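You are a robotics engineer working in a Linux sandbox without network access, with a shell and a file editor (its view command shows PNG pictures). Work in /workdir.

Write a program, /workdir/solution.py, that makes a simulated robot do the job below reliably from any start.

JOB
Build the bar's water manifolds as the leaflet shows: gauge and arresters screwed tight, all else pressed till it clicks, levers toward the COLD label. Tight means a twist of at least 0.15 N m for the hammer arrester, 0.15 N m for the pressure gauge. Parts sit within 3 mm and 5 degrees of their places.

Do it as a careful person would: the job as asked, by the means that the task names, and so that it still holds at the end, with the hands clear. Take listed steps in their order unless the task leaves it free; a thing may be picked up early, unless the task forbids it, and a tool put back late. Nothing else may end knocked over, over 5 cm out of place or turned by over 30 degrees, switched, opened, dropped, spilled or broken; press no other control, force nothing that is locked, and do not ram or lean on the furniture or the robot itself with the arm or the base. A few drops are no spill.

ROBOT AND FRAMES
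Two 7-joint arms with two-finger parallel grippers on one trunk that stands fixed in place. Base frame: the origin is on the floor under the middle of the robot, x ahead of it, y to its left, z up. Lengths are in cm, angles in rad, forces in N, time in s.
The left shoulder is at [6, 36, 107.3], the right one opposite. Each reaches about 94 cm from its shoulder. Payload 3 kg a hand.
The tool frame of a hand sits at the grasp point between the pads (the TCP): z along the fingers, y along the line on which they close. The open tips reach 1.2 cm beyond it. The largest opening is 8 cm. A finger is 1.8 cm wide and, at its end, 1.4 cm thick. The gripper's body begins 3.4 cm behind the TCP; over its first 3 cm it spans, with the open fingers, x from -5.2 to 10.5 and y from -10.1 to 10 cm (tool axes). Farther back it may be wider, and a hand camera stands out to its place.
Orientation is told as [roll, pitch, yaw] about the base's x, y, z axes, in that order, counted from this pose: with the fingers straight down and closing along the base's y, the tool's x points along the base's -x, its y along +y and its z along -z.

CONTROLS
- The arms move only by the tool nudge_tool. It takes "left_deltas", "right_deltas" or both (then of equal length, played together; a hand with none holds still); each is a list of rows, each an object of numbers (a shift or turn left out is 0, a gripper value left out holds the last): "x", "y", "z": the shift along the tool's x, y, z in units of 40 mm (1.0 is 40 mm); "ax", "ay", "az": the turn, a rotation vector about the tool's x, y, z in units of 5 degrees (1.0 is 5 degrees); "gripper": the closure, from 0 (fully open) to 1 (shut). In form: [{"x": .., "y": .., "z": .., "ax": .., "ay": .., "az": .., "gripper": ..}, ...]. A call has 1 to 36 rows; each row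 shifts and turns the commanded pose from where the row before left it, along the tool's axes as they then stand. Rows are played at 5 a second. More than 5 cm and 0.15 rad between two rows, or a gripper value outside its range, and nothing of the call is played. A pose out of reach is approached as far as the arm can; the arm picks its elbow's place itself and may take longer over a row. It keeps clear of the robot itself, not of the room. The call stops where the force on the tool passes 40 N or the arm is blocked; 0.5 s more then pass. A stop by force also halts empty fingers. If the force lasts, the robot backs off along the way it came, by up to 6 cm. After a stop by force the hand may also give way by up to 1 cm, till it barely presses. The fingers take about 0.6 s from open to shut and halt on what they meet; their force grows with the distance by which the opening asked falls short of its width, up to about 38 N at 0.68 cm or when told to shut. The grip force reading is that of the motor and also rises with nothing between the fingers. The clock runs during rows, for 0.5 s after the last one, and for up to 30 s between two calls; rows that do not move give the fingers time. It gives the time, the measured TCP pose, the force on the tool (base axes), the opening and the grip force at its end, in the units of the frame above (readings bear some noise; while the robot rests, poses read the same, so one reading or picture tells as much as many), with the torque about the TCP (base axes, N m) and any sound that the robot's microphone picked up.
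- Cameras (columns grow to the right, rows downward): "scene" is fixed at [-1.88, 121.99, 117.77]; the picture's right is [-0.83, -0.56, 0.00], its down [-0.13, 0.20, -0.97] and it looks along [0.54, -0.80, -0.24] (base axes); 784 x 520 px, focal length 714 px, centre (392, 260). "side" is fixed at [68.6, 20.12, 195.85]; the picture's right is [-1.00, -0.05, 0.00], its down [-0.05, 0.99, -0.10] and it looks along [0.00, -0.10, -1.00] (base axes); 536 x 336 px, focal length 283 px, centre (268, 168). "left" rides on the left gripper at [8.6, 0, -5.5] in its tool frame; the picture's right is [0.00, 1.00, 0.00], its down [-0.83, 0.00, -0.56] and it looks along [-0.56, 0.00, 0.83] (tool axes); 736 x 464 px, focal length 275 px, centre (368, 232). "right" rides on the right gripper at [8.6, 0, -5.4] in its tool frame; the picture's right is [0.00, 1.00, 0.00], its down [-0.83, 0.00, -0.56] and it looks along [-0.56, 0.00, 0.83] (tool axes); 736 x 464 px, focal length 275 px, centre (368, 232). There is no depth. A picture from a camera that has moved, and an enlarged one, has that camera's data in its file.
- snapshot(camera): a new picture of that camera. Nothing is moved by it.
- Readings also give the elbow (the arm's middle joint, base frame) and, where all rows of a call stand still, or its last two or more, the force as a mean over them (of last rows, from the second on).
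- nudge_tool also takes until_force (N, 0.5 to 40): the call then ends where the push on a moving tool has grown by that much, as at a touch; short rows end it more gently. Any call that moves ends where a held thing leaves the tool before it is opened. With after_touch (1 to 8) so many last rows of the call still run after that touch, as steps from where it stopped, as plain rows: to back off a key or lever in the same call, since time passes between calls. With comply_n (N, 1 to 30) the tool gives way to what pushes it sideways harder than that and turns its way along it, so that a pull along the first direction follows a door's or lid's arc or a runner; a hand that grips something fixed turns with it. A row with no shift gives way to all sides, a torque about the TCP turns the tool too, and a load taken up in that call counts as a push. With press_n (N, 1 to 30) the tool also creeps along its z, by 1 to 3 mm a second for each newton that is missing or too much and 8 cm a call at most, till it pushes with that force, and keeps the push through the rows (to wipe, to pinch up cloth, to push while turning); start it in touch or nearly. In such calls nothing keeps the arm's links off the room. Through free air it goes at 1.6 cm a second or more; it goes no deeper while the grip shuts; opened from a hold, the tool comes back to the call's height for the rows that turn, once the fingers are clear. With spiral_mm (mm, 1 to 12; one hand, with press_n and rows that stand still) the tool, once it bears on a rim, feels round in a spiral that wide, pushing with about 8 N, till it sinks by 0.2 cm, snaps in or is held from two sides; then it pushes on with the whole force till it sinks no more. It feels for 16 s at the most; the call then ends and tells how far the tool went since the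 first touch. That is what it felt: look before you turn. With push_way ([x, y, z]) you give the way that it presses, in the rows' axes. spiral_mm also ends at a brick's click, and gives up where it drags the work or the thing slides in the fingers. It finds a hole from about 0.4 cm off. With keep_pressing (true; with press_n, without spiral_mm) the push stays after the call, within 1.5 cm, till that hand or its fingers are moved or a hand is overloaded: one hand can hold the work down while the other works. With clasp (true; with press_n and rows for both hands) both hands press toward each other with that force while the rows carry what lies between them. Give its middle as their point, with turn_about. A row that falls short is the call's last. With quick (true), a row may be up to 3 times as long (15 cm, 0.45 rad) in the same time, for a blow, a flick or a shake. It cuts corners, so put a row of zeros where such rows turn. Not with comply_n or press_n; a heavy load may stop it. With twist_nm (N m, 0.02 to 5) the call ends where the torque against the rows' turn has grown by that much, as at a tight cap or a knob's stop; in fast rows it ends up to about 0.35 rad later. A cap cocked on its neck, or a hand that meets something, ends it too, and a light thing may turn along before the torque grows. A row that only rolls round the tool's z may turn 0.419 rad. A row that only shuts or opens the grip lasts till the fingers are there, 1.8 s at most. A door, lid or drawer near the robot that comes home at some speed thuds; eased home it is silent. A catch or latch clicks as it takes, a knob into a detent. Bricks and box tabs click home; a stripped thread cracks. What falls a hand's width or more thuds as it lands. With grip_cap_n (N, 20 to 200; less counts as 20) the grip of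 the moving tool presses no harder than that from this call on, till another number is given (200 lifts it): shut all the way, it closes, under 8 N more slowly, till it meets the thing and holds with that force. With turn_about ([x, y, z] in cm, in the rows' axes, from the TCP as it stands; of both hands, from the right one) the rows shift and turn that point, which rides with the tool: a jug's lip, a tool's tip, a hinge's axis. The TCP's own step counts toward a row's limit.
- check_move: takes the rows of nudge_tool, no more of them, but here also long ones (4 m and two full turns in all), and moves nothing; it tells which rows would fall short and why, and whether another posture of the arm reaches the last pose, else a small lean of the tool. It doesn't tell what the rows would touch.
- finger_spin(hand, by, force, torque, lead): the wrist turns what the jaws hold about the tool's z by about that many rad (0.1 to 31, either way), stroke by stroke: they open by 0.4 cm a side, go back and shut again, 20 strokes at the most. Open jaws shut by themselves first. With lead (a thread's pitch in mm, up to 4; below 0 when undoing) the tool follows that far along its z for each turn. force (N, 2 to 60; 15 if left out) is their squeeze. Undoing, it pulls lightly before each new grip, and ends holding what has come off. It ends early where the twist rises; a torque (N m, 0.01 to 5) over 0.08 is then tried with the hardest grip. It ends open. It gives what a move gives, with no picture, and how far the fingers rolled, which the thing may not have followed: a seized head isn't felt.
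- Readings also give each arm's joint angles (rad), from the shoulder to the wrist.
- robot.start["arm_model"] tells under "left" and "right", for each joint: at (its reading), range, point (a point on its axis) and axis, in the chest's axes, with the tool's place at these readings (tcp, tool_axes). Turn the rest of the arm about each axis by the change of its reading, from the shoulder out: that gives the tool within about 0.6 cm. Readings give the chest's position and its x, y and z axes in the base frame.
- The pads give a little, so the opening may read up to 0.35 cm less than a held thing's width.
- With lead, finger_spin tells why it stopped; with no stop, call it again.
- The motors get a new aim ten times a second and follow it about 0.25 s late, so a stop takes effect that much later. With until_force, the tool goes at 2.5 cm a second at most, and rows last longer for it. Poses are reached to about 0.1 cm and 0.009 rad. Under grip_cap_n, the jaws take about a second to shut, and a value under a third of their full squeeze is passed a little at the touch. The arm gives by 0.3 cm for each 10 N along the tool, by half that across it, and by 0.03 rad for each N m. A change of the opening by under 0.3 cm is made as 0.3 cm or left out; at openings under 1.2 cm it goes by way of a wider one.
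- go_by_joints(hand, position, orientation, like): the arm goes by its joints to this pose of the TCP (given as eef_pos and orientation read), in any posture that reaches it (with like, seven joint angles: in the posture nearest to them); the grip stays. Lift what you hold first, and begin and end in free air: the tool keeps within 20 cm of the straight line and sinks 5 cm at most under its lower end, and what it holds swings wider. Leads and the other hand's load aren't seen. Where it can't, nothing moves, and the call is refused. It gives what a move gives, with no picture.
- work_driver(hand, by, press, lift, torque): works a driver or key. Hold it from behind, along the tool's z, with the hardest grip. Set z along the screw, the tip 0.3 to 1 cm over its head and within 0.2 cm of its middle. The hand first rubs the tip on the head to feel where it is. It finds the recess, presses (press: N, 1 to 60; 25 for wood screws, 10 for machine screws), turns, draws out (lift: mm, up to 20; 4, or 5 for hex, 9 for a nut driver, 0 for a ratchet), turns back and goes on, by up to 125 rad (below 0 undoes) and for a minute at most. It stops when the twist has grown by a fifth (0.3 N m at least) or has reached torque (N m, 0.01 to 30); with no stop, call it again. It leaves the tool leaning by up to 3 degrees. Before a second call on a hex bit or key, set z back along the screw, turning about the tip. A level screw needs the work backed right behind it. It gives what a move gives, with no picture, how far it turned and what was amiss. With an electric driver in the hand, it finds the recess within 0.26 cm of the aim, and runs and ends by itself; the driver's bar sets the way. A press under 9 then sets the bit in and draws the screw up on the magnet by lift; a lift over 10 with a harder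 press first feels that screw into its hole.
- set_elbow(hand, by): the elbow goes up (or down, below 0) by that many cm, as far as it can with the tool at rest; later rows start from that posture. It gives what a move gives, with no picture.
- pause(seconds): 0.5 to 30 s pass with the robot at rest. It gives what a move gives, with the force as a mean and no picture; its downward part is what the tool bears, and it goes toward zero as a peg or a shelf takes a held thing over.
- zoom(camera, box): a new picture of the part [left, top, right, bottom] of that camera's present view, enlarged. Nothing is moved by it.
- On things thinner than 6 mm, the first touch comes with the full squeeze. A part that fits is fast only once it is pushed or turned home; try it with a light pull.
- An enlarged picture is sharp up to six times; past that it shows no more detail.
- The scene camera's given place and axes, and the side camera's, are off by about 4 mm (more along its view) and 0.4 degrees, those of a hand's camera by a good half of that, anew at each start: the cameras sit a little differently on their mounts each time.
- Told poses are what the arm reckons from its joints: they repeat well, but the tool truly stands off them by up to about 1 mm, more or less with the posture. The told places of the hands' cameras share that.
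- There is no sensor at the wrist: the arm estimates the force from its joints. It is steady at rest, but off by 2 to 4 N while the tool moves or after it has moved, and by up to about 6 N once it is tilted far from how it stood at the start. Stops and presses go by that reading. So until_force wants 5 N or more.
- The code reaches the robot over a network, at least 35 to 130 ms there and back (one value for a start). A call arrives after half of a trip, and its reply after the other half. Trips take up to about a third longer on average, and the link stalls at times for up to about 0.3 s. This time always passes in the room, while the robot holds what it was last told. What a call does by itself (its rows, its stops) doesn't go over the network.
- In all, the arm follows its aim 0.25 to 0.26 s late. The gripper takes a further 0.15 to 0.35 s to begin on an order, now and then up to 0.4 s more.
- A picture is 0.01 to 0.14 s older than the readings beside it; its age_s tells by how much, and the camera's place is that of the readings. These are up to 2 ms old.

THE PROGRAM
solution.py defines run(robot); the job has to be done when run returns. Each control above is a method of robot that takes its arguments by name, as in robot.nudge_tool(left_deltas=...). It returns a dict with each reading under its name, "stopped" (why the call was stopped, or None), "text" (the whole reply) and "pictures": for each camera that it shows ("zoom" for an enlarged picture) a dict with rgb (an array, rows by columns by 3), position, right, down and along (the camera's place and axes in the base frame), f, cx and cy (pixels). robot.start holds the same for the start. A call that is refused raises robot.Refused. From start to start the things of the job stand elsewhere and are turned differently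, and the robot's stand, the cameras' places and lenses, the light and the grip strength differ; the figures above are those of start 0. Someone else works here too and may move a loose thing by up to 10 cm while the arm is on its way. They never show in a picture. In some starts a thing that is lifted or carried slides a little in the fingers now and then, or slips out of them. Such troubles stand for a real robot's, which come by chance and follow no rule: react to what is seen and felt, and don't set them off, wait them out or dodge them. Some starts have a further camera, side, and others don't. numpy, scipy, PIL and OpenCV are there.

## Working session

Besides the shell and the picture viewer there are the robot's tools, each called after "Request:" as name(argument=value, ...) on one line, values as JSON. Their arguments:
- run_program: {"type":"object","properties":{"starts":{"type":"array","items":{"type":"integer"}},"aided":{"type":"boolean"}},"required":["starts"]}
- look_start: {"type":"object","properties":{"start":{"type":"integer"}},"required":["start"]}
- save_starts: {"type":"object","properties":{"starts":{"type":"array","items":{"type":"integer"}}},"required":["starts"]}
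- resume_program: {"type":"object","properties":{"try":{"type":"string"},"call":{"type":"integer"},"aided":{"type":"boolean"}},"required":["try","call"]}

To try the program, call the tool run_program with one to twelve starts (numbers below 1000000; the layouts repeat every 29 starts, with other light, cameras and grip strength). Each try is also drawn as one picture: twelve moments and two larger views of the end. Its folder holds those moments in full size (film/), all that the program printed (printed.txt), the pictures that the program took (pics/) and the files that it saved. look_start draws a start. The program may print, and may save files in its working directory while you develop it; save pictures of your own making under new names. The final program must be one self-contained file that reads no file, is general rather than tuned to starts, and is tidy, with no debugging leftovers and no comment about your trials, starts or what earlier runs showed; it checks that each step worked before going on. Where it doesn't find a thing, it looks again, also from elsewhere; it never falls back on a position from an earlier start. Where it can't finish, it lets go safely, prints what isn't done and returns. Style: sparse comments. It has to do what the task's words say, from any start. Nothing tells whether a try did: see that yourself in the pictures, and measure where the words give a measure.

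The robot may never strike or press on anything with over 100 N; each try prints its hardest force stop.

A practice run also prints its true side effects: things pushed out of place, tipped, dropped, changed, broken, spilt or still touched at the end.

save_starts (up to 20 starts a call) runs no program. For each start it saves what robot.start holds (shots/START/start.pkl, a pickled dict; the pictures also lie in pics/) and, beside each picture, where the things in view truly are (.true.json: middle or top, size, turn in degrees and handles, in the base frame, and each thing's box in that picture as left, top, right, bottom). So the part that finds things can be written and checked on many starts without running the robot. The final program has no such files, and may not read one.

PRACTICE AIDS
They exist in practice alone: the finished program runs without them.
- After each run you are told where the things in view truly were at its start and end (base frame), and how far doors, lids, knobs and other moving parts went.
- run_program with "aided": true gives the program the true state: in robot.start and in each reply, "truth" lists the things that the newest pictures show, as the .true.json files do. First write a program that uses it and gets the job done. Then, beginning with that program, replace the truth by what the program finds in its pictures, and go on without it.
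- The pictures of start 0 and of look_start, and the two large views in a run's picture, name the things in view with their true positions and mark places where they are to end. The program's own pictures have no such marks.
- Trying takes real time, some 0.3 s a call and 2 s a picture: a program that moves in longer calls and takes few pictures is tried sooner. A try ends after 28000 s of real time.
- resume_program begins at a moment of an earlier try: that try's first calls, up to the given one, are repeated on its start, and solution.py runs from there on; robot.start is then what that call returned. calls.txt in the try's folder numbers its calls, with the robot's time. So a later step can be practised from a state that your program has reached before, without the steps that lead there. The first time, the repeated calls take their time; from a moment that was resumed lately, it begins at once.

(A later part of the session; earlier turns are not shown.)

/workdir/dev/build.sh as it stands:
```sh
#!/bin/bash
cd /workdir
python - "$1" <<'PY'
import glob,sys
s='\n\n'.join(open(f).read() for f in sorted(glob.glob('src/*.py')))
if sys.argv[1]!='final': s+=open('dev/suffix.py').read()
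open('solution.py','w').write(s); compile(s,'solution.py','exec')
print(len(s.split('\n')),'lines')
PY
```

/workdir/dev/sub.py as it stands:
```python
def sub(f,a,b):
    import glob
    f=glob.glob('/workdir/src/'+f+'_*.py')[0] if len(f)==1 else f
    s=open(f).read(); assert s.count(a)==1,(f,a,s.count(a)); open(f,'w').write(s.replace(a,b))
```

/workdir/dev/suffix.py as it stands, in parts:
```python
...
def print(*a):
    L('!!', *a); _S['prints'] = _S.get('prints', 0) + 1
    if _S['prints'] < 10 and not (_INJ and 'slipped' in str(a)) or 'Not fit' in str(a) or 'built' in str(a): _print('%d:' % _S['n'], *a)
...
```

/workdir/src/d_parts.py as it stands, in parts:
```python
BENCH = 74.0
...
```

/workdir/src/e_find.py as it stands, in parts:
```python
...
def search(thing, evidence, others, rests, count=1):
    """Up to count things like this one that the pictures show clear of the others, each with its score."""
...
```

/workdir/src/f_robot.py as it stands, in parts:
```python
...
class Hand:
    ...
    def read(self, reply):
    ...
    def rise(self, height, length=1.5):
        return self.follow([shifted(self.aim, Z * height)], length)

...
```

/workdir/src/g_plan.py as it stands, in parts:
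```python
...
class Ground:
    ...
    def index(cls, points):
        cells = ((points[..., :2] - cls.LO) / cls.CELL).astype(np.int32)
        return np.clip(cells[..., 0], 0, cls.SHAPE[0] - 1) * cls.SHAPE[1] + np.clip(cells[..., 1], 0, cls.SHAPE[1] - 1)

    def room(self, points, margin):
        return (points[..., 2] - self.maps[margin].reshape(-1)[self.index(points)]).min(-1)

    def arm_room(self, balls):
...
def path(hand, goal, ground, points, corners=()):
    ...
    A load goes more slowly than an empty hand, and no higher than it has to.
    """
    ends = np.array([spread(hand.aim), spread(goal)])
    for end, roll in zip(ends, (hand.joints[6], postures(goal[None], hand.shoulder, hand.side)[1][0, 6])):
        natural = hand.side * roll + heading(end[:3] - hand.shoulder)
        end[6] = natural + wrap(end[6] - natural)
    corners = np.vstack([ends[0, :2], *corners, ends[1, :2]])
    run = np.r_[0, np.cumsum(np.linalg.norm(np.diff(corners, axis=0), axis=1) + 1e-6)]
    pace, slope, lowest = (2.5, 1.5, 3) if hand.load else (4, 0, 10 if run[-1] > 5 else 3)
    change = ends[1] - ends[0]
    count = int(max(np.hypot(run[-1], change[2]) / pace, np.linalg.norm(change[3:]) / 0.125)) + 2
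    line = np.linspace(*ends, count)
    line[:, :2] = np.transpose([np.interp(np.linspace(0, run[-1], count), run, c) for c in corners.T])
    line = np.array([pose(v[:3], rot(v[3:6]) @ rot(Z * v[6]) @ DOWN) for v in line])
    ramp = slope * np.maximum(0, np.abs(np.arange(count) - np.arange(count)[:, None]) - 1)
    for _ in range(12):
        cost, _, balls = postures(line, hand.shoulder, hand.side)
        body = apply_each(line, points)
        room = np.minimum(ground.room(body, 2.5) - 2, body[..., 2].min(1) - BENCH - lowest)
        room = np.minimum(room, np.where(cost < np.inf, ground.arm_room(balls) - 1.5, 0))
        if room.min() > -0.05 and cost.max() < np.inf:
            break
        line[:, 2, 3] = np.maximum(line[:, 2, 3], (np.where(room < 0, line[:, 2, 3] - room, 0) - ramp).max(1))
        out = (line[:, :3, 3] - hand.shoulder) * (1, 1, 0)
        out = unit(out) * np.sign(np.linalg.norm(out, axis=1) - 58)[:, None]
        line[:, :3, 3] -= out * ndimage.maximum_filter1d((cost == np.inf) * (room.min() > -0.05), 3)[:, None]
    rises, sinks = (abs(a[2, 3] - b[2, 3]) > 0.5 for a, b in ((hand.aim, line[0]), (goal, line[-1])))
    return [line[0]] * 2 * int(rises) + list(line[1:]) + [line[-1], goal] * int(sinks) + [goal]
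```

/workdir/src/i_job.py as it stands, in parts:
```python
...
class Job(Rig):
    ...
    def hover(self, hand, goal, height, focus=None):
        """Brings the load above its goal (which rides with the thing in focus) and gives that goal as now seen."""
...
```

```bash
cd /workdir && cat src/i_job.py
```

```text
STEPS = ("cold manifold", "hot manifold"), ("arrester", "gauge"), ("cold valve", "hot valve"), ("cold stub", "hot stub")
# How far above its seat each part meets the rim of what takes it, and below what height it has passed the rim.
ENTRY = {"manifold": (0.7, 0.4), "arrester": (1.3, 0.95), "gauge": (1.3, 0.95), "valve": (2.0, 1.5), "stub": (2.1, 1.2)}
PROBES = [0.09 * i ** 0.5 * np.array([1.3 * np.cos(2.4 * i), np.sin(2.4 * i), 0]) for i in range(1, 16)]
SCREWED, TWIST, PITCH = STEPS[1], 0.3, 1.75


class Job(Rig):
    def __init__(self, robot):
        super().__init__(robot)
        self.open, self.shunned, self.reversed = {kind: list(seats) for kind, seats in SEATS.items()}, [], set()

    def parts(self, kinds=SEATS):
        return [t for t in self.things if t.kind in kinds]

    def holds(self, part, things):
        """The ways to take the part; those that failed before come last."""
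        return self.fresh_first(holds(part, self.hands, things, part is not self.board), 3)

    def fresh_first(self, options, penalty):
        def failures(move):
            return sum(hand is move.hand and near(T, move.grasp, 2, 25) for hand, T in self.shunned)

        return sorted((m._replace(cost=m.cost + penalty * failures(m)) for m in options), key=lambda m: m.cost)

    def route(self, part, things, board=None):
        seats = [(board or self.board).T @ seat for seat in self.open[part.kind]]
        return Route(part, seats, self.hands, things, self.area)

    def present_hold(self, hand):
        return [Move(hand, hand.load, hand.pose, hand.held, Grip(inv(hand.held), hand.girth, 0), None, 0)]

    def headroom(self, hand, T):
        """How far the tool has to be above T for the open hand to be clear of everything."""
        return max(4.5, 1.5 - Ground(self.things).room(apply(T, self.outline(hand, 8)), 1.5))

    def approach(self, move):
        hand, part, before = move.hand, move.part, move.part.T
        height = self.headroom(hand, move.grasp) + 0.5
        self.travel(hand, shifted(move.grasp, Z * height))
        self.observe(hand, part)
        if not near(before, part.T, 1.2, 12):
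            raise Trouble(f"the {part.kind} has been moved")
        grasp = part.T @ inv(before) @ move.grasp
        hand.follow([shifted(grasp, Z * (height - 1))] * 4, width=opening(move.grip))
        hand.follow([shifted(grasp, Z * 0.6), grasp], 0.5, until_force=9)
        if hand.pose[2, 3] > grasp[2, 3] + 0.3 or not near(hand.pose, grasp, 0.6, 4):
            raise Trouble(f"the fingers did not get down beside the {part.kind}")

    def take(self, move):
        hand, part = move.hand, move.part
        self.approach(move)
        hand.grip(0)
        if abs(hand.width - move.grip.width) > 0.45:
            self.lost.add(part)
            raise Trouble(f"the fingers did not close on the {part.kind} as they should")
        self.things.remove(part)
        self.strays.discard(part)
        hand.load, hand.held, hand.girth = part, move.held, hand.width

    def release(self, hand, slack=1.5):
        if hand.width > 0.5:
            hand.grip(min(8, hand.width + slack))
        if hand.load:
            self.unload(hand)
        hand.rise(min(14, self.headroom(hand, hand.pose)))

    def hover(self, hand, goal, height, focus=None):
        """Brings the load above its goal (which rides with the thing in focus) and gives that goal as now seen."""
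        for _ in range(4):
            self.travel(hand, shifted(goal @ inv(hand.held), Z * height))
            held, before = hand.held, [t.T for t in self.things]
            base = focus.T if focus else np.eye(4)
            self.observe(hand, focus)
            goal = (focus.T if focus else np.eye(4)) @ inv(base) @ goal
            changed = not near(held, hand.held, 0.6, 6) or not all(near(T, t.T, 1, 5) for T, t in zip(before, self.things))
            if changed and not moves(self.present_hold(hand), goal, 0, Ground(self.things)):
                raise Trouble(f"the {hand.load.kind} can't go there as things now stand")
            above = shifted(goal @ inv(hand.held), Z * height)
            if near(hand.pose, above, 0.5, 2.5):
                return goal
        raise Trouble(f"the {hand.load.kind} does not come to rest above its place")

    def lower(self, hand, goal, start, force):
        """Lowers the load from start cm above the goal till it bears; gives how far above the goal it stands."""
        T = goal @ inv(hand.held)
        above = shifted(T, Z * max(start, hand.pose[2, 3] - T[2, 3] - 0.5))
        if hand.follow([above] + [shifted(T, Z * start)] * 2, 0.5, until_force=10):
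            self.check_load(hand)
            hand.follow([shifted(T, -Z * 0.5)], 0.18, until_force=force)
        self.check_load(hand)
        return self.height(hand, goal)

    def height(self, hand, goal):
        return (hand.pose @ hand.held)[2, 3] - goal[2, 3]

    def set_down(self, hand, goal):
        part = hand.load
        goal = self.hover(hand, goal, 3)
        if self.lower(hand, goal, 0.6, 5) > 0.7:
            raise Trouble(f"something is in the way under the {part.kind}")
        self.release(hand)
        part.T = shifted(goal, (part.T[:3, 3] - goal[:3, 3]) * (1, 1, 0))

    def enter(self, hand, goal):
        """Gets the load past the rim of its seat."""
        rim, inside = ENTRY[hand.load.family]
        for attempt in range(3):
            goal = self.hover(hand, goal, rim + 1.5, self.board)
            askew = -hand.held[2, 2] < np.cos(2.5 * DEG) or np.hypot(*inv(hand.held)[:2, 3]) > 0.55
            if askew and hand.load.kind in SCREWED:
                raise Trouble(f"the {hand.load.kind} sits askew in the fingers")
            touch = self.lower(hand, goal, rim + 0.5, 6)
            if inside < touch < rim + 0.5 and not attempt and hand.load.family != "stub":
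                hand.hold_still(3, press_n=9, spiral_mm=4, push_way=(-hand.pose[2, :3]).tolist())
                self.check_load(hand)
            elif inside < touch < rim + 0.5:
                for probe in PROBES:
                    hand.rise(0.5)
                    if self.lower(hand, shifted(goal, hand.pose[:3, :3] @ probe), touch + 0.4, 6) < inside:
                        break
            if self.height(hand, goal) < inside:
                return goal
            hand.rise(2.5)
        raise Trouble(f"the {hand.load.kind} does not enter its seat")

    def press_on_top(self, hand, goal):
        """Lets go of the load in its seat, presses it with the shut fingertips, and takes hold of it again."""
        grasp, height = hand.pose, np.clip(self.height(hand, goal), 0, 1)
        top = np.r_[grasp[:2, 3], apply(goal, hand.load.cloud)[:, 2].max()]
        on_top = pose(top - 1.2 * grasp[:3, 2], grasp[:3, :3])
        hand.grip(hand.girth + 1.5)
        hand.follow([shifted(grasp, Z * (on_top[2, 3] - grasp[2, 3] + 2)), shifted(on_top, Z * 2)], 1.0)
        hand.grip(0)
        for pace in 0.2, 0.35, 0.5:
            if "snap" not in hand.heard:
                hand.follow([shifted(on_top, -Z * 2.3)], pace)
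                hand.follow([shifted(on_top, Z * 2)], 1.0)
        if "snap" not in hand.heard:
            grasp = shifted(goal @ inv(hand.held), Z * height)
            hand.grip(hand.girth + 1.5)
            hand.follow([shifted(grasp, Z * (on_top[2, 3] - grasp[2, 3] + 2)), grasp], 0.5, until_force=9)
            hand.grip(0)
            self.check_load(hand)

    def press(self, hand, goal):
        """Presses the load home, harder and harder, till it clicks; or else takes it off again."""
        part = hand.load
        may_be_reversed = part.kind in FLIPS and self.height(hand, goal) < 0.35
        for force in 16, 22, 28:
            if "snap" not in hand.heard:
                hand.hold_still(5, press_n=force, push_way=(-hand.pose[2, :3]).tolist())
                self.check_load(hand)
        if "snap" not in hand.heard and (part in self.reversed or not may_be_reversed):
            self.press_on_top(hand, goal)
        if "snap" in hand.heard:
            return
        if may_be_reversed:
            hand.rise(5, 0.7)
            hand.held = hand.held @ FLIPS[part.kind]
            self.reversed.add(part)
            raise Trouble(f"the {part.kind} has to go the other way round")
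        if hand.follow([shifted(hand.aim, Z * 4)], 0.3, until_force=14):
            raise Trouble(f"the {part.kind} did not click")
        print(f"the {part.kind} did not click, but it holds fast")
        self.press_on_top(hand, goal)

    def screw(self, hand, goal):
        """Screws the load down its thread till it is tight; one that jams early is taken off again."""
        part, rolled = hand.load, 0
        centred = shifted(hand.pose, ((hand.pose @ hand.held)[:3, 3] - hand.pose[:3, 3]) * (1, 1, 0))
        if gap(hand.pose, centred)[0] > 0.15:
            hand.held = inv(centred) @ hand.pose @ hand.held
            hand.grip(hand.girth + 0.5)
            hand.follow([centred])
        while rolled < 60:
            rolled += hand.spin(31, torque=TWIST, lead=PITCH)
            if hand.stopped:
                break
        if "twist" not in (hand.stopped or "") or rolled < 12:
            if hand.width > hand.girth - 0.7:
                hand.spin(-min(31, rolled + 3), lead=-PITCH)
                hand.grip(0)
                hand.follow([shifted(hand.aim, Z * 3)], 0.3, until_force=14)
            self.check_load(hand)
            raise Trouble(f"the {part.kind} did not get tight")

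    def fit(self, hand, goal):
        part, hand.heard = hand.load, ""
        goal = self.enter(hand, goal)
        (self.screw if part.kind in SCREWED else self.press)(hand, goal)
        self.release(hand)
        self.things.remove(part)
        seats = self.open[part.kind]
        self.board.add(part, seats.pop(np.argmin([gap(self.board.T @ seat, goal)[0] for seat in seats])))

    def deliver(self, move):
        if move.goal[2, 3] > BENCH + 1.5 and any(gap(self.board.T @ s, move.goal)[0] < 1 for s in self.open[move.part.kind]):
            self.fit(move.hand, move.goal)
        else:
            self.set_down(move.hand, move.goal)

    def perform(self, move):
        try:
            self.take(move)
            move.hand.rise(3.5, 1.0)
            self.check_load(move.hand)
            self.deliver(move)
        except Trouble:
            self.shunned.append((move.hand, move.grasp))
            raise

    def free_hands(self):
        """Puts down what a hand still holds, and lifts the hands clear."""
        for hand in self.hands:
            if hand.load is self.board or (not hand.load and hand.width < 7.5):
                self.release(hand)
            for _ in range(3):
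                try:
                    if hand.load:
                        part = hand.load.at(hand.pose @ hand.held)
                        for move in self.route(part, self.things).aside(self.present_hold(hand)):
                            self.set_down(hand, move.goal)
                except Trouble as trouble:
                    print(trouble)
            if hand.load:
                self.let_go(hand)

    def let_go(self, hand):
        """Lowers the load as it hangs onto the nearest free bench."""
        part, ground = hand.load, Ground(self.things)
        rest = as_it_hangs(part.at(hand.pose @ hand.held))
        goals, costs = spots(part, [rest], ground, self.area, lambda cells: 0.02 * np.abs(distances(hand, cells) - 55))
        for move in moves(self.present_hold(hand), pose(Z * 1.5) @ goals, costs, ground)[:1]:
            with suppress(Trouble):
                self.travel(hand, move.goal @ inv(hand.held))
        if hand.load:
            hand.follow([shifted(hand.aim, Z * (BENCH - hand.pose[2, 3]))], 0.4, until_force=6)
        self.release(hand)
        self.lost.add(part)

    def built(self, kind, shift):
        """The board as it will stand, shifted, when the turn of this kind of part has come."""
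        board = self.board.at(shifted(self.board.T, shift))
        last = next(i for i, step in enumerate(STEPS) if kind in step)
        for other in sum(STEPS[:last + 1], ()):
            for seat in self.open[other] if other != kind else ():
                board.add(Thing(other), seat)
        return board

    def make_room(self, shift):
        """The next move that takes a part away from where the board will cover it or hem it in."""
        fixed = [self.leaflet, self.rack]
        sweep = [Thing("board", shifted(self.board.T, s * shift)) for s in np.linspace(0, 1, 5)] * bool(shift.any())
        space = clearances(sweep)
        for part in self.parts(sum(STEPS[:3], ())):
            later = [self.built(part.kind, shift)] + sweep
            covered = sweep and space[Ground.index(apply(part.T, part.probes))].min() < 1.2
            if covered or not any(m.cost < 3 for m in holds(part, self.hands, fixed + later)):
                others = self.others(part)
                for move in self.route(part, others + later, later[0]).aside(self.holds(part, others)):
                    return move

    def slide(self, move):
        """Draws a thing along by a grip, or pushes it with shut fingertips."""
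        hand, shift = move.hand, (move.goal - move.part.T)[:3, 3]
        self.shunned.append((hand, move.grasp))
        (self.take if move.grip.width else self.approach)(move)
        hand.follow([shifted(hand.aim, shift)], 0.9, **({} if move.part is self.board else {"until_force": 15}))
        self.release(hand, move.grip.slack)
        if move.part is self.board:
            self.shunned.pop()
            self.observe(hand, self.board)
        else:
            move.part.T = move.goal
            self.lost.add(move.part)

    def drag(self, shift):
        others = self.others(self.board)
        options = [m._replace(cost=m.cost - 0.1 * (m.grasp[:3, 3] - self.board.T[:3, 3]) @ unit(shift))
                   for m in self.holds(self.board, others)]
        for move in moves(sorted(options, key=lambda m: m.cost), shifted(self.board.T, shift), 0, Ground(others))[:1]:
            return self.slide(move)
        raise Trouble("no hand can draw the board nearer")

    def dislodge(self, part):
        """Slides a part that can't be lifted; tells whether there was a way to."""
        found = self.fresh_first(slides(part, self.hands, self.others(part), self.area), 0.5)
        if found:
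            self.slide(found[0])
        return bool(found)

    def retrieve(self, part, step):
        """Deals with a part that has fallen onto other things; tells whether there was a way to."""
        others = self.others(part)
        route, options = self.route(part, others), self.holds(part, others)
        found = (route.best(options) if part.kind in step else []) or route.aside(options)
        if found:
            self.perform(found[0])
        return bool(found) or self.dislodge(part)

    def unblock(self, parts):
        """A move that takes away another part that keeps the hands from one of these."""
        fixed = [t for t in self.things if t not in self.parts()]
        for part in parts:
            for hold in self.holds(part, fixed)[:1]:
                hand = apply(hold.grasp, [(0, 0, 0), (0, 0, -22)])
                space = [Thing("board", flat(x, y, BENCH, a)) for x, y, _ in hand for a in SPINS[:12:3]]
                for other in sorted(self.parts(), key=lambda t: np.linalg.norm(t.middle() - part.middle()))[1:]:
                    ground, others = Ground([other]), self.others(other)
                    if rate(hold.hand, hold.grasp[None], opening(hold.grip), ground, ground)[0] == np.inf:
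                        for move in self.route(other, others + space).aside(self.holds(other, others)):
                            return move

    def choose(self, kinds):
        parts = [p for p in self.parts(kinds) if self.open[p.kind]]
        plans = [(self.route(p, self.others(p)), self.holds(p, self.others(p))) for p in parts]
        found = [m for route, options in plans for m in route.direct(options) if m.cost < 4]
        for route, options in sorted(plans, key=lambda p: p[1][0].cost if p[1] else np.inf):
            if not any(m.cost < 5 for m in found):
                found += route.best(options)
        for route, options in plans:
            found = found or route.roomy(options)[0]
        return min(found, key=lambda m: m.cost) if found else self.unblock(parts)

    def advance(self, step):
        """Does the next thing that the step needs."""
        self.seek()
        if any(self.retrieve(part, step) for part in self.parts() if part in self.strays):
            return
        move, shift = None, np.zeros(3)
        if step is STEPS[1]:
            shift = berth(self.board, self.rack, self.hands, [self.leaflet, self.rack], self.parts(), self.area)
        if step in STEPS[:2]:
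            move = self.make_room(shift)
        if not move and shift.any():
            return self.drag(shift)
        move = move or self.choose(step)
        if move:
            self.perform(move)
        elif not any(self.dislodge(part) for part in self.parts(step)):
            raise Stuck("no way to go on with " + " or ".join(step))

    def build(self):
        self.survey()
        for step in STEPS:
            troubles = 0
            for _ in range(70):
                if not any(self.open[kind] for kind in step):
                    break
                try:
                    self.advance(step)
                except Trouble as trouble:
                    print(trouble)
                    troubles += 7 if isinstance(trouble, Stuck) else 1
                    if troubles > 20:
                        return
                    self.free_hands()
            else:
                return


def run(robot):
    job = Job(robot)
    for stage in job.build, job.free_hands, job.park:
        try:
            stage()
        except Trouble as trouble:
            print(trouble)
    missing = [f"{len(seats)} x {kind}" for kind, seats in job.open.items() if seats]
    print("Not fitted: " + ", ".join(missing) if missing else "Both manifolds are built.")
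```

```bash
cd /workdir && python dev/lg.py 028_start22 0 9999 moves | cut -c1-190; cat dev/lg.py
```

```text
31 MOVE left hot manifold [90.63 41.39 75.8 ] -> [75.2 51.51 75.8 ] lean 24>24 skew 0 cost 8.5
33 !! the hot manifold has been moved
33 MOVE right arrester [92.62 -19.55 75.28] -> [64. -44. 74.] lean 48>42 skew 0 cost 9.9
46 MOVE left cold manifold [53.52 4.94 76.47] -> [61.96 3.26 75.8 ] lean 0>0 skew 0 cost 0.0
62 SLIDE left hot manifold [97.76 43.31 75.8 ] by [-15.93 1.5 ] w 3.0 lean 38
78 MOVE left hot manifold [81.97 45.02 75.8 ] -> [74.45 50.77 75.8 ] lean 12>12 skew 0 cost 6.3
90 MOVE left hot manifold [72.06 54.03 75.8 ] -> [62.8 54. 74. ] lean 30>60 skew 0 cost 4.5
102 MOVE left hot manifold [66.11 53.95 76.49] -> [69.98 3.04 75.8 ] lean 0>0 skew 0 cost 0.5
109 INJECT hot manifold [80.12, 32.96, 83.85]
110 !! the hot manifold slipped out of the left hand
117 MOVE left hot manifold [76.86 37.6 76.49] -> [69.98 3.04 75.8 ] lean 0>0 skew 0 cost 0.4
131 DRAG [-4. 0. 0.]
131 SLIDE left board [65.78 2.62 76.13] by [-4. 0.] w 1.6 lean 0
140 MOVE right arrester [64.04 -44.12 78.12] -> [58.01 -9. 80.51] lean 0>0 skew 0 cost 0.0
153 screwed height -0.02
155 MOVE right gauge [55.26 -29.3 76.25] -> [58.33 15.54 80.47] lean 0>0 skew 0 cost 0.0
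167 screwed height -0.16
169 MOVE right arrester [57.09 -40.12 75.28] -> [62. -42. 74.] lean 18>72 skew 0 cost 6.1
176 !! the arrester slipped out of the right hand
207 !! the arrester is nowhere to be seen
237 !! the arrester is nowhere to be seen
267 !! the arrester is nowhere to be seen
269 !! Not fitted: 1 x arrester, 3 x cold valve, 3 x cold stub, 3 x hot valve, 3 x hot stub
import sys,re
run=sys.argv[1]; a,b=(int(sys.argv[2]),int(sys.argv[3])) if len(sys.argv)>3 else (0,9999); mode=sys.argv[4] if len(sys.argv)>4 else 'all'
for l in open(f'/workdir/runs/{run}/log.txt'):
    try: n=int(l[:5])
    except ValueError: print(l.rstrip()); continue
    if not a<=n<=b or 'ADVANCE' in l: continue
    l=re.sub(r'\s+',' ',l[12:].strip()).replace('[ ','[').replace('nudge_ ','').replace("stopped in row","row").replace("the force on the tool changed by as much as was asked; the commanded pose now lies on the row'","touch").replace("'until_force'","uf")
    l=re.sub(r' q$','',l); l=re.sub(r"\((left|right) hand\)","",l)
    raw=bool(re.match(r'([lr] \d+|finger|go_by|pause|set_el)',l))
    if mode=='key' and (raw or l.startswith('pic')): continue
    if mode=='moves' and not re.match('MOVE|SLIDE|INJECT|!!|DRAG|screwed|pressed False',l): continue
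    print(n,l[:230])
```

```bash
cd /workdir && python dev/lg.py 028_start22 168 182 all | cut -c1-230; ls runs/028_start22 runs/028_start22/film
```

```text
168 r 1 [58.27, 15.45, 83.21] F [-1.7, -1.0, -0.7] w 7.96
169 r 3 [58.26, 15.43, 87.73] F [0.0, -0.5, -0.6] w 7.96
169 MOVE right arrester [57.09 -40.12 75.28] -> [62. -42. 74.] lean 18>72 skew 0 cost 6.1
170 r 23 [57.31, -39.65, 80.6] F [-0.7, -1.0, -0.4] w 7.96 q [0.79 0.6 -0.76 2.25 0.21 0.59 1.87]
171 pic 40 right
171 locate arrester [1.0] [56.93 -40.18 75.28] moved [-0.15 -0.06 0. ] 0.1 TRUE [0.88 31.3 9.22] tilt 0/90
172 r 4 [57.32, -39.72, 79.65] F [0.3, -1.0, 0.6] w 3.98
173 r 9 {uf: 9} [57.26, -39.8, 75.7] F [0.9, -1.3, 1.1] w 3.98 q [0.75 0.73 -0.69 2.21 0.34 0.52 1.8 ]
174 r 1 [57.24, -39.81, 75.71] F [0.9, -1.3, 1.3] w 2.5
175 r 4 [57.19, -39.84, 79.23] F [-0.1, -0.6, -2.6] w 2.5
176 r 17 [59.87, -41.14, 84.85] F [0.3, 0.2, -0.3] w 0.0 q [0.19 0.61 -0.44 1.84 0.58 1.32 0.92] STOP row 8 : the held thing left the tool; the commanded pose is now the measured one
176 !! the arrester slipped out of the right hand
177 r 3 [59.84, -41.13, 89.38] F [1.5, 0.1, -1.2] w 0.0 q HEARD thud, thud
178 r 35 [64.88, -44.21, 90.99] F [-1.2, 0.5, -0.2] w 8.0 q [-0.16 0.35 0.02 2.05 -0.01 0.75 -2.75]
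179 pic 41 right
180 r 14 [56.91, -46.59, 91.02] F [1.3, 0.1, 0.2] w 8.0 q [-0.03 0.16 -0.18 2.33 0.05 0.65 -1.29]
181 pic 42 right
182 r 18 [56.67, -36.13, 91.04] F [-0.9, -1.3, 1.0] w 8.0 q [0.26 0.14 -0.26 2.37 0.05 0.65 1.01]
runs/028_start22:
calls.txt
end.pkl
film
film.png
found.pkl
log.txt
meas.pkl
pics
printed.txt
solution.py
state_102.pkl
state_111.pkl
state_131.pkl
state_140.pkl
state_155.pkl
state_169.pkl
state_177.pkl
state_207.pkl
state_237.pkl
state_31.pkl
state_33.pkl
state_46.pkl
state_62.pkl
state_71.pkl
state_90.pkl

runs/028_start22/film:
00_0s.png
01_33s.png
02_71s.png
03_105s.png
04_133s.png
05_172s.png
06_207s.png
07_259s.png
08_323s.png
09_587s.png
10_727s.png
11_838s.png
```

View /workdir/runs/028_start22/film.png

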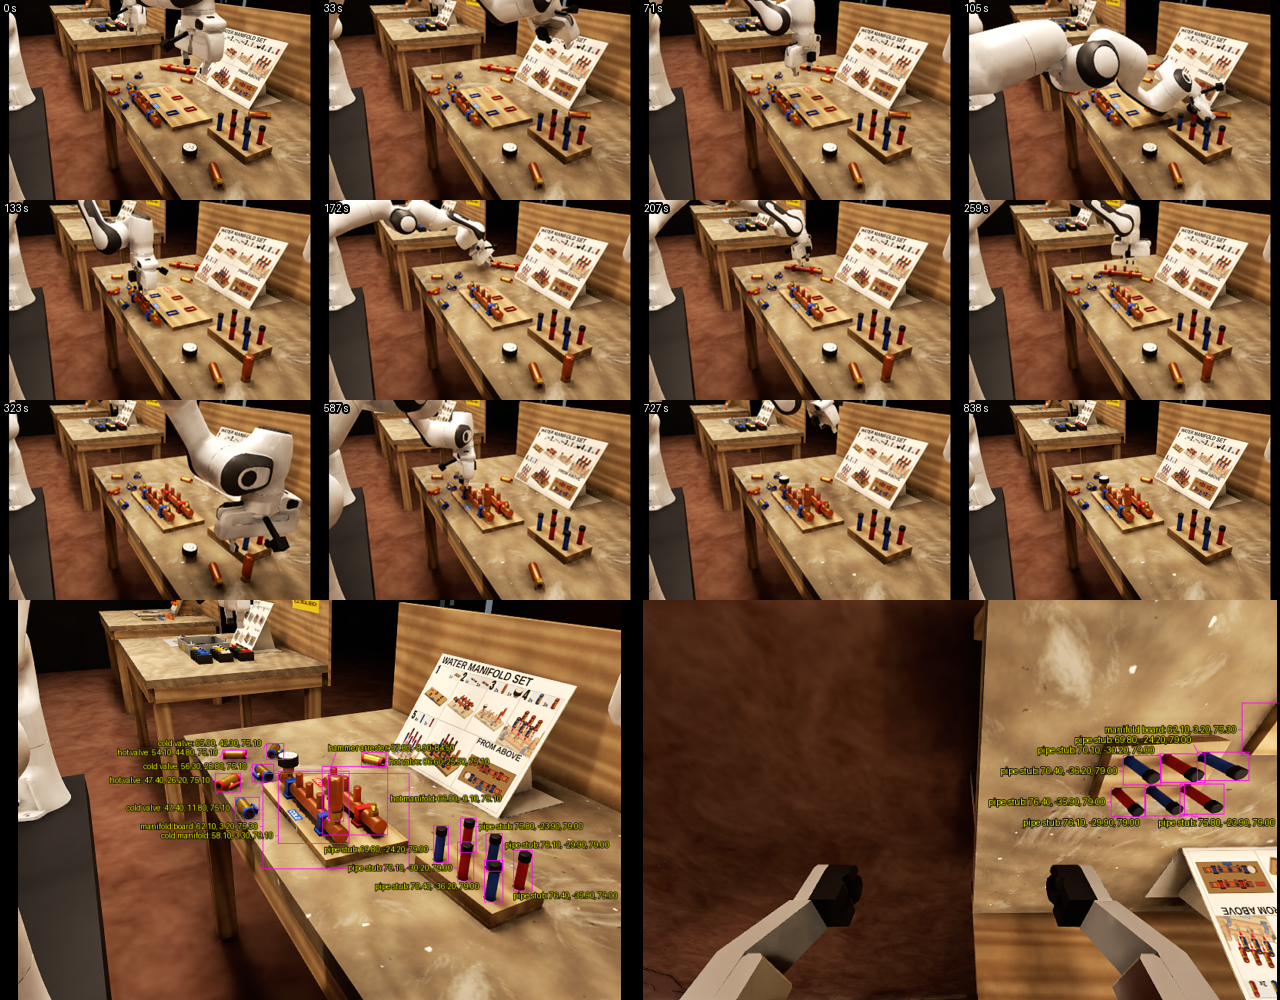

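```bash
cd /workdir && for s in 14 3 38; do echo == $s; python dev/lg.py 028_start$s 0 9999 moves | grep -v screwed | cut -c1-130 | awk '/INJECT|!!|SLIDE/{print; k=2; next} k>0{print; k--}'; done
```

```text
== 14
39 INJECT arrester [82.47, -15.68, 84.17]
40 !! the arrester slipped out of the right hand
47 MOVE left cold valve [85.51 8.83 75.18] -> [59.93 39.74 75.25] lean 30>30 skew 0 cost 9.3
55 INJECT cold valve [80.77, 23.16, 80.56]
56 !! the cold valve slipped out of the left hand
63 MOVE left hot valve [85.45 18.3 75.18] -> [60.26 39.93 75.25] lean 20>20 skew 0 cost 7.2
76 MOVE right cold manifold [53.09 23.44 76.47] -> [66.08 5.01 75.8 ] lean 0>0 skew 0 cost 0.0
91 !! the cold manifold has to go the other way round
97 MOVE right cold manifold [67.95 -41.9 76.47] -> [66.09 4.96 75.8 ] lean 0>0 skew 0 cost 0.3
111 MOVE left hot manifold [85.7 38.93 75.8 ] -> [78.45 36.77 75.8 ] lean 12>12 skew 0 cost 8.6
186 INJECT cold valve [80.16, 24.1, 79.32]
187 !! the cold valve slipped out of the left hand
194 MOVE left cold valve [81.04 20.83 75.18] -> [76.23 29.87 75.25] lean 10>10 skew 0 cost 7.2
206 DRAG [-14. 2. 0.]
206 SLIDE right board [69.73 4.46 76.13] by [-14. 2.] w 1.6 lean 0
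216 MOVE right gauge [58.53 -21.85 76.25] -> [51.81 18.81 80.34] lean 0>0 skew 0 cost 0.0
223 INJECT gauge [65.25, 13.02, 85.56]
224 !! the gauge slipped out of the right hand
232 MOVE left gauge [67.19 10.63 76.18] -> [51.81 18.81 80.34] lean 1>0 skew 0 cost 0.3
246 MOVE right arrester [59.92 -43.93 75.28] -> [64. -40. 74.] lean 42>48 skew 0 cost 2.9
320 INJECT cold valve [66.31, 33.67, 79.92]
321 !! the cold valve slipped out of the left hand
328 MOVE left hot valve [59.88 39.96 75.18] -> [60.19 36.19 77.05] lean 30>60 skew 0 cost 4.4
340 MOVE left hot valve [59.94 36.01 77.05] -> [60.25 12.5 83.37] lean 0>0 skew 0 cost 0.1
408 !! the cold valve has to go the other way round
414 MOVE left hot valve [59.51 51.28 75.18] -> [60.19 34.19 77.05] lean 30>60 skew 0 cost 4.1
426 MOVE left hot valve [59.92 33.99 77.05] -> [60.61 7.12 83.37] lean 0>0 skew 0 cost 0.4
459 INJECT hot valve [70.01, 29.8, 84.79]
460 !! the hot valve slipped out of the left hand
467 MOVE left cold valve [69.17 53.83 75.18] -> [56.14 46.24 77.05] lean 24>66 skew 0 cost 4.7
479 MOVE left cold valve [55.98 45.99 77.05] -> [52.61 6.6 83.39] lean 0>0 skew 0 cost 0.4
565 INJECT hot stub [60.88, 1.61, 95.49]
566 !! the hot stub slipped out of the right hand
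574 !! the left hand met something on its way
598 !! the hot stub is nowhere to be seen
619 MOVE right hot stub [64.8 -0.15 88.83] -> [64.9 -0.08 84.4 ] lean 5>0 skew 0 cost 0.0
622 !! the hot stub has been moved
622 MOVE left hot stub [74.73 6.39 78.4 ] -> [63.18 10.78 84.4 ] lean 0>0 skew 0 cost 0.0
625 !! the hot stub is not where it was
638 MOVE left hot stub [66.46 -0.19 89.01] -> [64.04 5.35 84.4 ] lean 1>0 skew 0 cost 0.0
655 MOVE right cold stub [66.77 -30.26 79.2 ] -> [56.03 9.11 84.4 ] lean 0>0 skew 0 cost 0.0
784 !! Both manifolds are built.
== 3
77 !! the hot manifold has been moved
77 MOVE right hot manifold [51.59 10.26 76.49] -> [74.56 -5.58 75.8 ] lean 0>0 skew 0 cost 0.3
92 MOVE right gauge [66.79 -52.35 76.25] -> [66.2 6.32 80.4 ] lean 0>0 skew 0 cost 0.0
113 INJECT arrester [58.16, -36.8, 80.54]
114 !! the arrester slipped out of the right hand
121 MOVE right arrester [55.61 -30.18 75.28] -> [66. -46. 74.] lean 30>60 skew 0 cost 3.9
129 !! the arrester slipped out of the right hand
136 MOVE right arrester [64.48 -34.31 75.28] -> [59.09 -45.09 75.28] lean 0>0 skew 0 cost 4.9
148 MOVE right arrester [61.93 -47.97 75.28] -> [66. -50. 74.] lean 42>48 skew 0 cost 2.7
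276 INJECT cold valve [52.37, 12.91, 86.14]
277 !! the cold valve slipped out of the left hand
284 MOVE left cold valve [49.5 11.75 75.18] -> [70.26 19.93 77.05] lean 42>48 skew 0 cost 3.8
291 INJECT cold valve [65.47, 16.93, 84.92]
292 !! the cold valve slipped out of the left hand
299 MOVE left cold valve [70.38 14.96 76.01] -> [74. 20.27 75.25] lean 9>13 skew 0 cost 8.5
305 !! the cold valve slipped out of the left hand
312 MOVE left cold valve [69.76 14.62 76.09] -> [74.07 20.26 75.25] lean 21>8 skew 0 cost 8.5
319 !! the cold valve slipped out of the left hand
326 MOVE left hot valve [49.25 -6.3 75.18] -> [55.74 -32.07 77.05] lean 42>48 skew 0 cost 3.6
339 MOVE right hot valve [56.05 -32. 77.05] -> [74.55 -5.73 83.45] lean 0>0 skew 0 cost 0.7
374 !! the cold valve slipped out of the left hand
381 MOVE left cold valve [55.48 9.87 77.05] -> [66.61 -5.94 83.45] lean 0>0 skew 0 cost 0.6
395 MOVE left hot valve [61.12 26.21 75.18] -> [54.19 -2.19 77.05] lean 24>66 skew 0 cost 6.9
518 INJECT hot stub [74.73, -11.24, 95.68]
519 !! the hot stub slipped out of the right hand
526 MOVE right hot stub [74.77 -11.18 89. ] -> [74.77 -11.23 84.4 ] lean 1>0 skew 0 cost 0.0
541 MOVE right cold stub [84.57 -38.97 79.2 ] -> [66.5 -0.43 84.4 ] lean 12>12 skew 0 cost 0.3
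548 INJECT cold stub [77.22, -39.41, 86.95]
549 !! the cold stub slipped out of the right hand
556 MOVE right cold stub [81.36 -39.1 81.42] -> [66.5 -0.43 84.4 ] lean 0>0 skew 0 cost 0.0
563 INJECT cold stub [66.85, -39.9, 89.82]
564 !! the cold stub slipped out of the right hand
571 MOVE right cold stub [64.98 -38.58 74.86] -> [66. -34. 74.] lean 23>66 skew 0 cost 4.0
583 MOVE right cold stub [66.05 -34.1 78.4 ] -> [66.5 -0.43 84.4 ] lean 0>0 skew 0 cost 0.1
617 !! Both manifolds are built.
== 38
67 INJECT cold manifold [66.12, 4.96, 83.33]
77 !! the cold manifold has to go the other way round
85 MOVE right cold manifold [60.03 -21.98 76.47] -> [66.15 4.97 75.8 ] lean 0>0 skew 0 cost 0.4
100 MOVE left hot manifold [93.95 44.64 75.8 ] -> [70.91 37.17 74. ] lean 42>48 skew 0 cost 5.4
120 INJECT hot manifold [74.24, -0.54, 83.46]
131 MOVE left arrester [68.01 -16.83 75.28] -> [74. 46.12 75.28] lean 42>42 skew 0 cost 11.1
138 INJECT arrester [60.84, 21.06, 82.59]
139 !! the arrester slipped out of the left hand
146 MOVE right arrester [58.68 16.69 76.22] -> [72. -40. 74.] lean 34>72 skew 0 cost 6.2
159 DRAG [-6. -4. 0.]
159 SLIDE right board [69.92 4.4 76.13] by [-6. -4.] w 1.6 lean 0
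168 MOVE right gauge [56.81 -34.87 76.25] -> [59.04 13.12 80.38] lean 0>0 skew 0 cost 0.0
182 MOVE right arrester [63.86 -39.9 78.12] -> [69.57 -10.38 80.35] lean 0>0 skew 0 cost 0.0
205 INJECT arrester [62.78, -18.22, 88.71]
206 !! the arrester slipped out of the right hand
213 MOVE right arrester [63.71 -22.94 78.12] -> [61.38 -11.02 80.34] lean 0>0 skew 0 cost 0.0
229 MOVE left cold valve [76.25 30.6 75.18] -> [73.76 28.14 77.05] lean 42>48 skew 0 cost 3.5
249 INJECT cold valve [65.57, 15.55, 91.32]
250 !! the cold valve slipped out of the left hand
257 MOVE left cold valve [66.4 16.78 78.85] -> [60.23 1.11 83.41] lean 1>0 skew 0 cost 0.6
272 MOVE left hot valve [68.07 54.86 75.18] -> [61.81 58.19 77.05] lean 42>48 skew 0 cost 3.4
279 INJECT hot valve [63.75, 58.5, 82.82]
280 !! the hot valve slipped out of the left hand
287 MOVE left cold valve [56.01 50.68 75.18] -> [56. 50.27 77.05] lean 42>48 skew 0 cost 3.9
300 MOVE left cold valve [55.94 49.93 77.05] -> [59.7 6.39 83.42] lean 0>0 skew 0 cost 0.5
390 INJECT cold valve [50.03, 0.39, 90.37]
391 !! the cold valve slipped out of the left hand
398 MOVE left hot valve [47.74 12.54 75.18] -> [64. 27.73 75.25] lean 15>15 skew 0 cost 5.6
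402 !! the fingers did not get down beside the hot valve
404 MOVE left cold valve [46.83 8.18 75.18] -> [70.07 28.26 75.25] lean 15>15 skew 0 cost 6.5
411 INJECT cold valve [58.16, 25.5, 82.75]
412 !! the cold valve slipped out of the left hand
419 MOVE right cold valve [53.28 24.96 75.18] -> [56.14 31.76 77.05] lean 42>48 skew 0 cost 4.1
432 MOVE left cold valve [56.04 32.06 77.05] -> [60.73 -4.58 83.4 ] lean 0>0 skew 0 cost 0.8
449 !! the hot valve has been moved
449 MOVE right hot valve [47.59 13.13 75.18] -> [58. -48.27 75.25] lean 0>0 skew 0 cost 5.2
457 INJECT hot valve [52.57, -21.63, 87.51]
458 !! the hot valve slipped out of the right hand
465 MOVE right hot valve [49.67 -18.75 75.18] -> [56.19 -35.81 77.05] lean 18>72 skew 0 cost 6.9
472 INJECT hot valve [52.75, -19.39, 88.34]
473 !! the hot valve slipped out of the right hand
480 MOVE right hot valve [50.55 -19.06 75.18] -> [58. -26.27 75.25] lean 0>0 skew 0 cost 5.8
487 !! the hot valve slipped out of the right hand
494 MOVE right hot valve [58.27 -25.61 75.18] -> [58. -26.27 75.25] lean 0>0 skew 0 cost 5.6
507 MOVE right hot valve [57.85 -25.94 75.18] -> [58.19 -25.81 77.05] lean 36>54 skew 0 cost 4.5
533 !! the hot valve has to go the other way round
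539 MOVE right hot valve [58.02 -36.02 77.05] -> [60.26 -46.07 75.25] lean 48>42 skew 0 cost 6.7
551 MOVE right hot valve [59.9 -45.99 75.18] -> [62.07 -38.26 77.05] lean 42>48 skew 0 cost 3.8
667 !! Both manifolds are built.
```

```bash
cd /workdir && cat > dev/slips.py <<'E'
import glob,re,collections,sys
mv=collections.Counter(); sl=collections.Counter(); runs=0; per=[]
for f in sorted(glob.glob(sys.argv[1] if len(sys.argv)>1 else 'runs/0[12]*/log.txt')):
    L=open(f).read().split('\n'); inj=False; n=0; m=0; last=''
    for l in L:
        x=re.search(r'MOVE \w+ (?:cold |hot )?(\w+)',l)
        if x: mv[x[1]]+=1; inj=False; m+=1; last=l
        if 'INJECT' in l: inj=True
        x=re.search(r'!! the (?:cold |hot )?(\w+) slipped',l)
        if x and not inj: sl[x[1]]+=1; n+=1
    if m>10: per.append((f.split('/')[1],m,n))
print(mv,sl); print(' '.join('%s:%d/%d'%(a.replace('_start','s'),n,m) for a,m,n in per))
E
python dev/slips.py
```

```text
Counter({'valve': 269, 'arrester': 127, 'stub': 122, 'manifold': 92, 'gauge': 30}) Counter({'valve': 11, 'arrester': 7, 'manifold': 2, 'gauge': 1})
021s2:0/18 022s1:0/37 022s10:2/41 022s15:0/30 022s2:1/37 023s4:3/35 023s5:0/36 023s6:1/24 023s7:0/11 025s20:0/28 025s5:0/27 025s7:0/33 025s9:3/15 026s0:2/12 026s12:0/30 026s21:0/34 026s8:0/30 028s14:0/48 028s3:4/42 028s38:1/44
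```

```bash
cd /workdir && cat > /tmp/sl.py <<'E'
import glob,re,numpy as np
for f in sorted(glob.glob('runs/02[2-8]*/log.txt')):
    last=''
    for l in open(f):
        x=re.search(r'MOVE \w+ (?:cold |hot )?(\w+).*(lean \S+)',l)
        if x: last=x[1]+' '+x[2]
        x=re.search(r'in hand (.*?) \[(.*?)\] \[(.*?)\]',l)
        if x:
            d=np.array(x[2].split(),float); r=np.array(x[3].split(),float)
            if np.linalg.norm(d)>0.45 or np.linalg.norm(r)>7: print(f.split('/')[1],l[:5],last,d.round(1),r.round(0),x[1][-16:])
E
python /tmp/sl.py | tail -40
```

```text
022_start1  516  stub lean 0>0 [ 0.1 -0.  -1.4] [ 1. -2.  0.] .87, 0.86, 1.16]
022_start2  306  valve lean 18>72 [ 0.  -0.1 -0.1] [ 0.  9. -1.] [0.81, 1.03]
022_start2  334  valve lean 18>72 [ 0.  -0.1 -0. ] [ 0.  9. -1.] [0.78, 1.0]
023_start5  266  valve lean 24>66 [-0.2  0.   0.2] [-0. 18. -0.] .84, 0.82, 1.39]
023_start5  301  valve lean 24>66 [-0.   0.  -0.1] [-0. 16.  0.] .05, 1.02, 1.36]
023_start6   75  manifold lean 24>66 [-0.2 -0.1  0.1] [ 7. 11. -4.] 0.6, 0.53, 1.27]
023_start6  235  valve lean 42>48 [ 0.4 -0.   0.4] [0. 1. 0.] [0.88, 1.12]
025_start5  114  arrester lean 30>60 [ 0.4  0.  -0.3] [ 0. -1.  1.] 0.57x37 0.82x39
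025_start9  242  arrester lean 0>0 [ 0.6  0.  -0.1] [ 0. -8.  0.] .62x103 0.75x108
026_start0   37  manifold lean 0>0 [-0.  -0.   2.2] [ 0. -0.  0.] .15x482 0.74x447
026_start0  166  arrester lean 24>66 [0.4 0.  0.3] [-0. 10.  2.]  0.91x46 0.91x46
026_start12   54  manifold lean 24>66 [0.  0.  0.1] [-7.  4.  3.] .11x277 0.77x297
026_start21   40  manifold lean 30>30 [-0.2 -0.  -0.2] [ 6. 26.  1.] .18x215 0.74x281
026_start21   42  manifold lean 30>30 [-0.1  0.  -0. ] [ 7. 13.  0.] .12x222 0.75x257
026_start21  152  gauge lean 0>0 [ 0.6 -0.  -0.8] [ -0. -10.  -0.] .51x137 0.37x107
026_start21  156  gauge lean 0>0 [-0.5  0.   0.9] [-0.  9.  0.] .43x127 0.73x104
026_start22   68  manifold lean 24>66 [-0. -0. -0.] [-1.  8.  0.] .22x432 0.83x425
028_start38   69  manifold lean 0>0 [0.  0.  2.1] [-0. -0. -0.] .15x426 0.71x415
028_start38  122  manifold lean 12>12 [-0.7  0.   1.9] [-0. -0.  0.] .15x291 0.24x316
```

```bash
cd /workdir && grep -H "has been moved\|not where it was" runs/0[12]*/log.txt | sed 's/runs.//; s/.log.txt//' | awk '{print $1,$2,$6,$7,$8,$9,$10}' | tr '\n' ';' | cut -c1-2500; echo; grep -h "locate board" runs/02*/log.txt | python -c "
import sys,re,numpy as np
for l in sys.stdin:
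    x=re.search(r'moved \[(.*?)\] (\S+)',l); d=np.array(x[1].split(),float)
    if np.linalg.norm(d)>1.0: print(l[:12],d,x[2])
" | head -30
```

```text
022_start1: 402 cold stub has been moved;022_start1: 434 hot stub has been moved;022_start1: 452 hot stub has been moved;022_start1: 454 hot stub has been moved;022_start1: 485 hot stub has been moved;022_start1: 487 hot stub has been moved;022_start1: 524 hot stub has been moved;022_start10: 158 arrester has been moved ;022_start10: 472 hot stub has been moved;022_start10: 488 cold stub has been moved;022_start10: 516 cold stub has been moved;022_start15: 123 arrester has been moved ;022_start2: 115 arrester has been moved ;022_start2: 117 arrester has been moved ;022_start2: 172 arrester is not where it;022_start2: 214 arrester has been moved ;022_start2: 449 cold stub has been moved;023_start5: 274 cold valve has been moved;023_start5: 276 cold valve has been moved;023_start5: 278 cold valve has been moved;023_start5: 310 hot valve has been moved;025_start7: 164 gauge has been moved ;025_start7: 180 arrester has been moved ;025_start7: 182 arrester has been moved ;025_start7: 184 arrester is not where it;025_start7: 190 arrester is not where it;026_start0: 174 arrester has been moved ;026_start22: 33 hot manifold has been moved;026_start8: 72 arrester has been moved ;028_start14: 622 hot stub has been moved;028_start14: 625 hot stub is not where;028_start22: 33 hot manifold has been moved;028_start3: 77 hot manifold has been moved;028_start38: 449 hot valve has been moved;

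 244  892.3  [11.04  5.05  0.02] 28.3
 168  627.6  [-1.4  -0.57  0.3 ] 3.7
 122  386.7  [ 0.03 -1.1   0.  ] 0.3
 605 1623.3  [ 3.49 -2.12  0.07] 5.5
```

```bash
cd /workdir && cat > dev/moved.py <<'E'
import glob,re,numpy as np,sys
for f in sorted(glob.glob(sys.argv[1] if len(sys.argv)>1 else 'runs/02[2-8]*/log.txt')):
    slip=-99; out=[]
    for l in open(f):
        try: n=int(l[:5])
        except ValueError: continue
        if 'slipped' in l or 'SLIDE' in l: slip=n
        x=re.search(r'locate (.*?) \[.*moved \[(.*?)\] (\S+)',l)
        if x and n-slip>14:
            d=np.array(x[2].split(),float)
            if np.linalg.norm(d)>2.5: out.append('%d %s %.0f/%s'%(n,x[1],np.linalg.norm(d),x[3]))
    if out: print(f.split('/')[1],'; '.join(out[:5]))
E
python dev/moved.py
```

```text
022_start2 176 arrester 8/6.4
023_start5 224 cold valve 8/97.1; 244 board 12/28.3
025_start7 164 gauge 7/0.0; 166 arrester 12/90.0; 180 arrester 24/117.7; 182 arrester 18/142.8; 188 arrester 7/90.0
026_start22 33 hot manifold 6/1.7
026_start8 72 arrester 6/2.5
028_start14 605 board 4/5.5; 612 hot stub 4/90.0; 619 hot stub 11/5.4; 622 hot stub 16/5.1; 631 hot stub 15/0.5
028_start22 33 hot manifold 7/0.8
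028_start3 77 hot manifold 6/0.1
```

```bash
cd /workdir && rm -rf /tmp/src_028 && cp -r src /tmp/src_028 && cat > /tmp/e.py <<'E'
exec(open('/workdir/dev/sub.py').read())
sub('g', """    def room(self, points, margin):
        return (points[..., 2] - self.maps[margin].reshape(-1)[self.index(points)]).min(-1)
""", """    def top(self, points, margin):
        return self.maps[margin].reshape(-1)[self.index(points)]

    def room(self, points, margin):
        return (points[..., 2] - self.top(points, margin)).min(-1)
""")
sub('g', "pace, slope, lowest = (2.5, 1.5, 3) if hand.load", "pace, slope, lowest = (2.5, 1.5, 1.2) if hand.load")
sub('g', """        room = np.minimum(ground.room(body, 2.5) - 2, body[..., 2].min(1) - BENCH - lowest)
""", """        top = ground.top(body, 2.5)
        room = (body[..., 2] - np.maximum(top + 2 * (top > BENCH), BENCH + lowest)).min(1)
""")
sub('i', "move.hand.rise(3.5, 1.0)", "move.hand.rise(1.5, 0.75)")
sub('i', "goal = self.hover(hand, goal, 3)", "goal = self.hover(hand, goal, 1.5)")
E
python /tmp/e.py && mv dev/inject.txt dev/inject_off.txt && dev/build.sh && python dev/t_sim.py 0 3 2>&1 | tail -5
```

```text
2102 lines
0 moves 29 22s DONE | l:hm 24>24 lay 10.6, l:hm 30>60 up 6.3, l:hm 24>24 FIT 1.5, l:aa 15>15 lay 5.5, DRAG [-14.   0.], r:aa 24>66 up 4.8, l:aa 36>54 up 3.2, l:cv 24>66 up 4.4, l:hv 42>48 up 3.6, l:cv 42>48 up 3.9, l:hv 42>48 up 3.7, l:hv 18>72 up 5.6, l:cv 36>36 lay 7.2, l:cv 36>54 up 4.1
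3 moves 28 20s DONE | r:hv= 30>30 lay 8.1, l:hm 30>60 up 5.8, r:aa 48>42 up 3.6, r:aa 30>60 up 4.7, l:cv 42>48 up 3.4, l:cv 42>48 up 4.0, r:hv 42>48 up 3.3, l:hv 42>48 up 3.6, l:hv 24>66 up 6.9, l:cv 0>0 lay 5.0, l:cv 42>48 up 3.8, r:cs 12>12 FIT 0.3, r:hs 12>12 FIT 0.5
```

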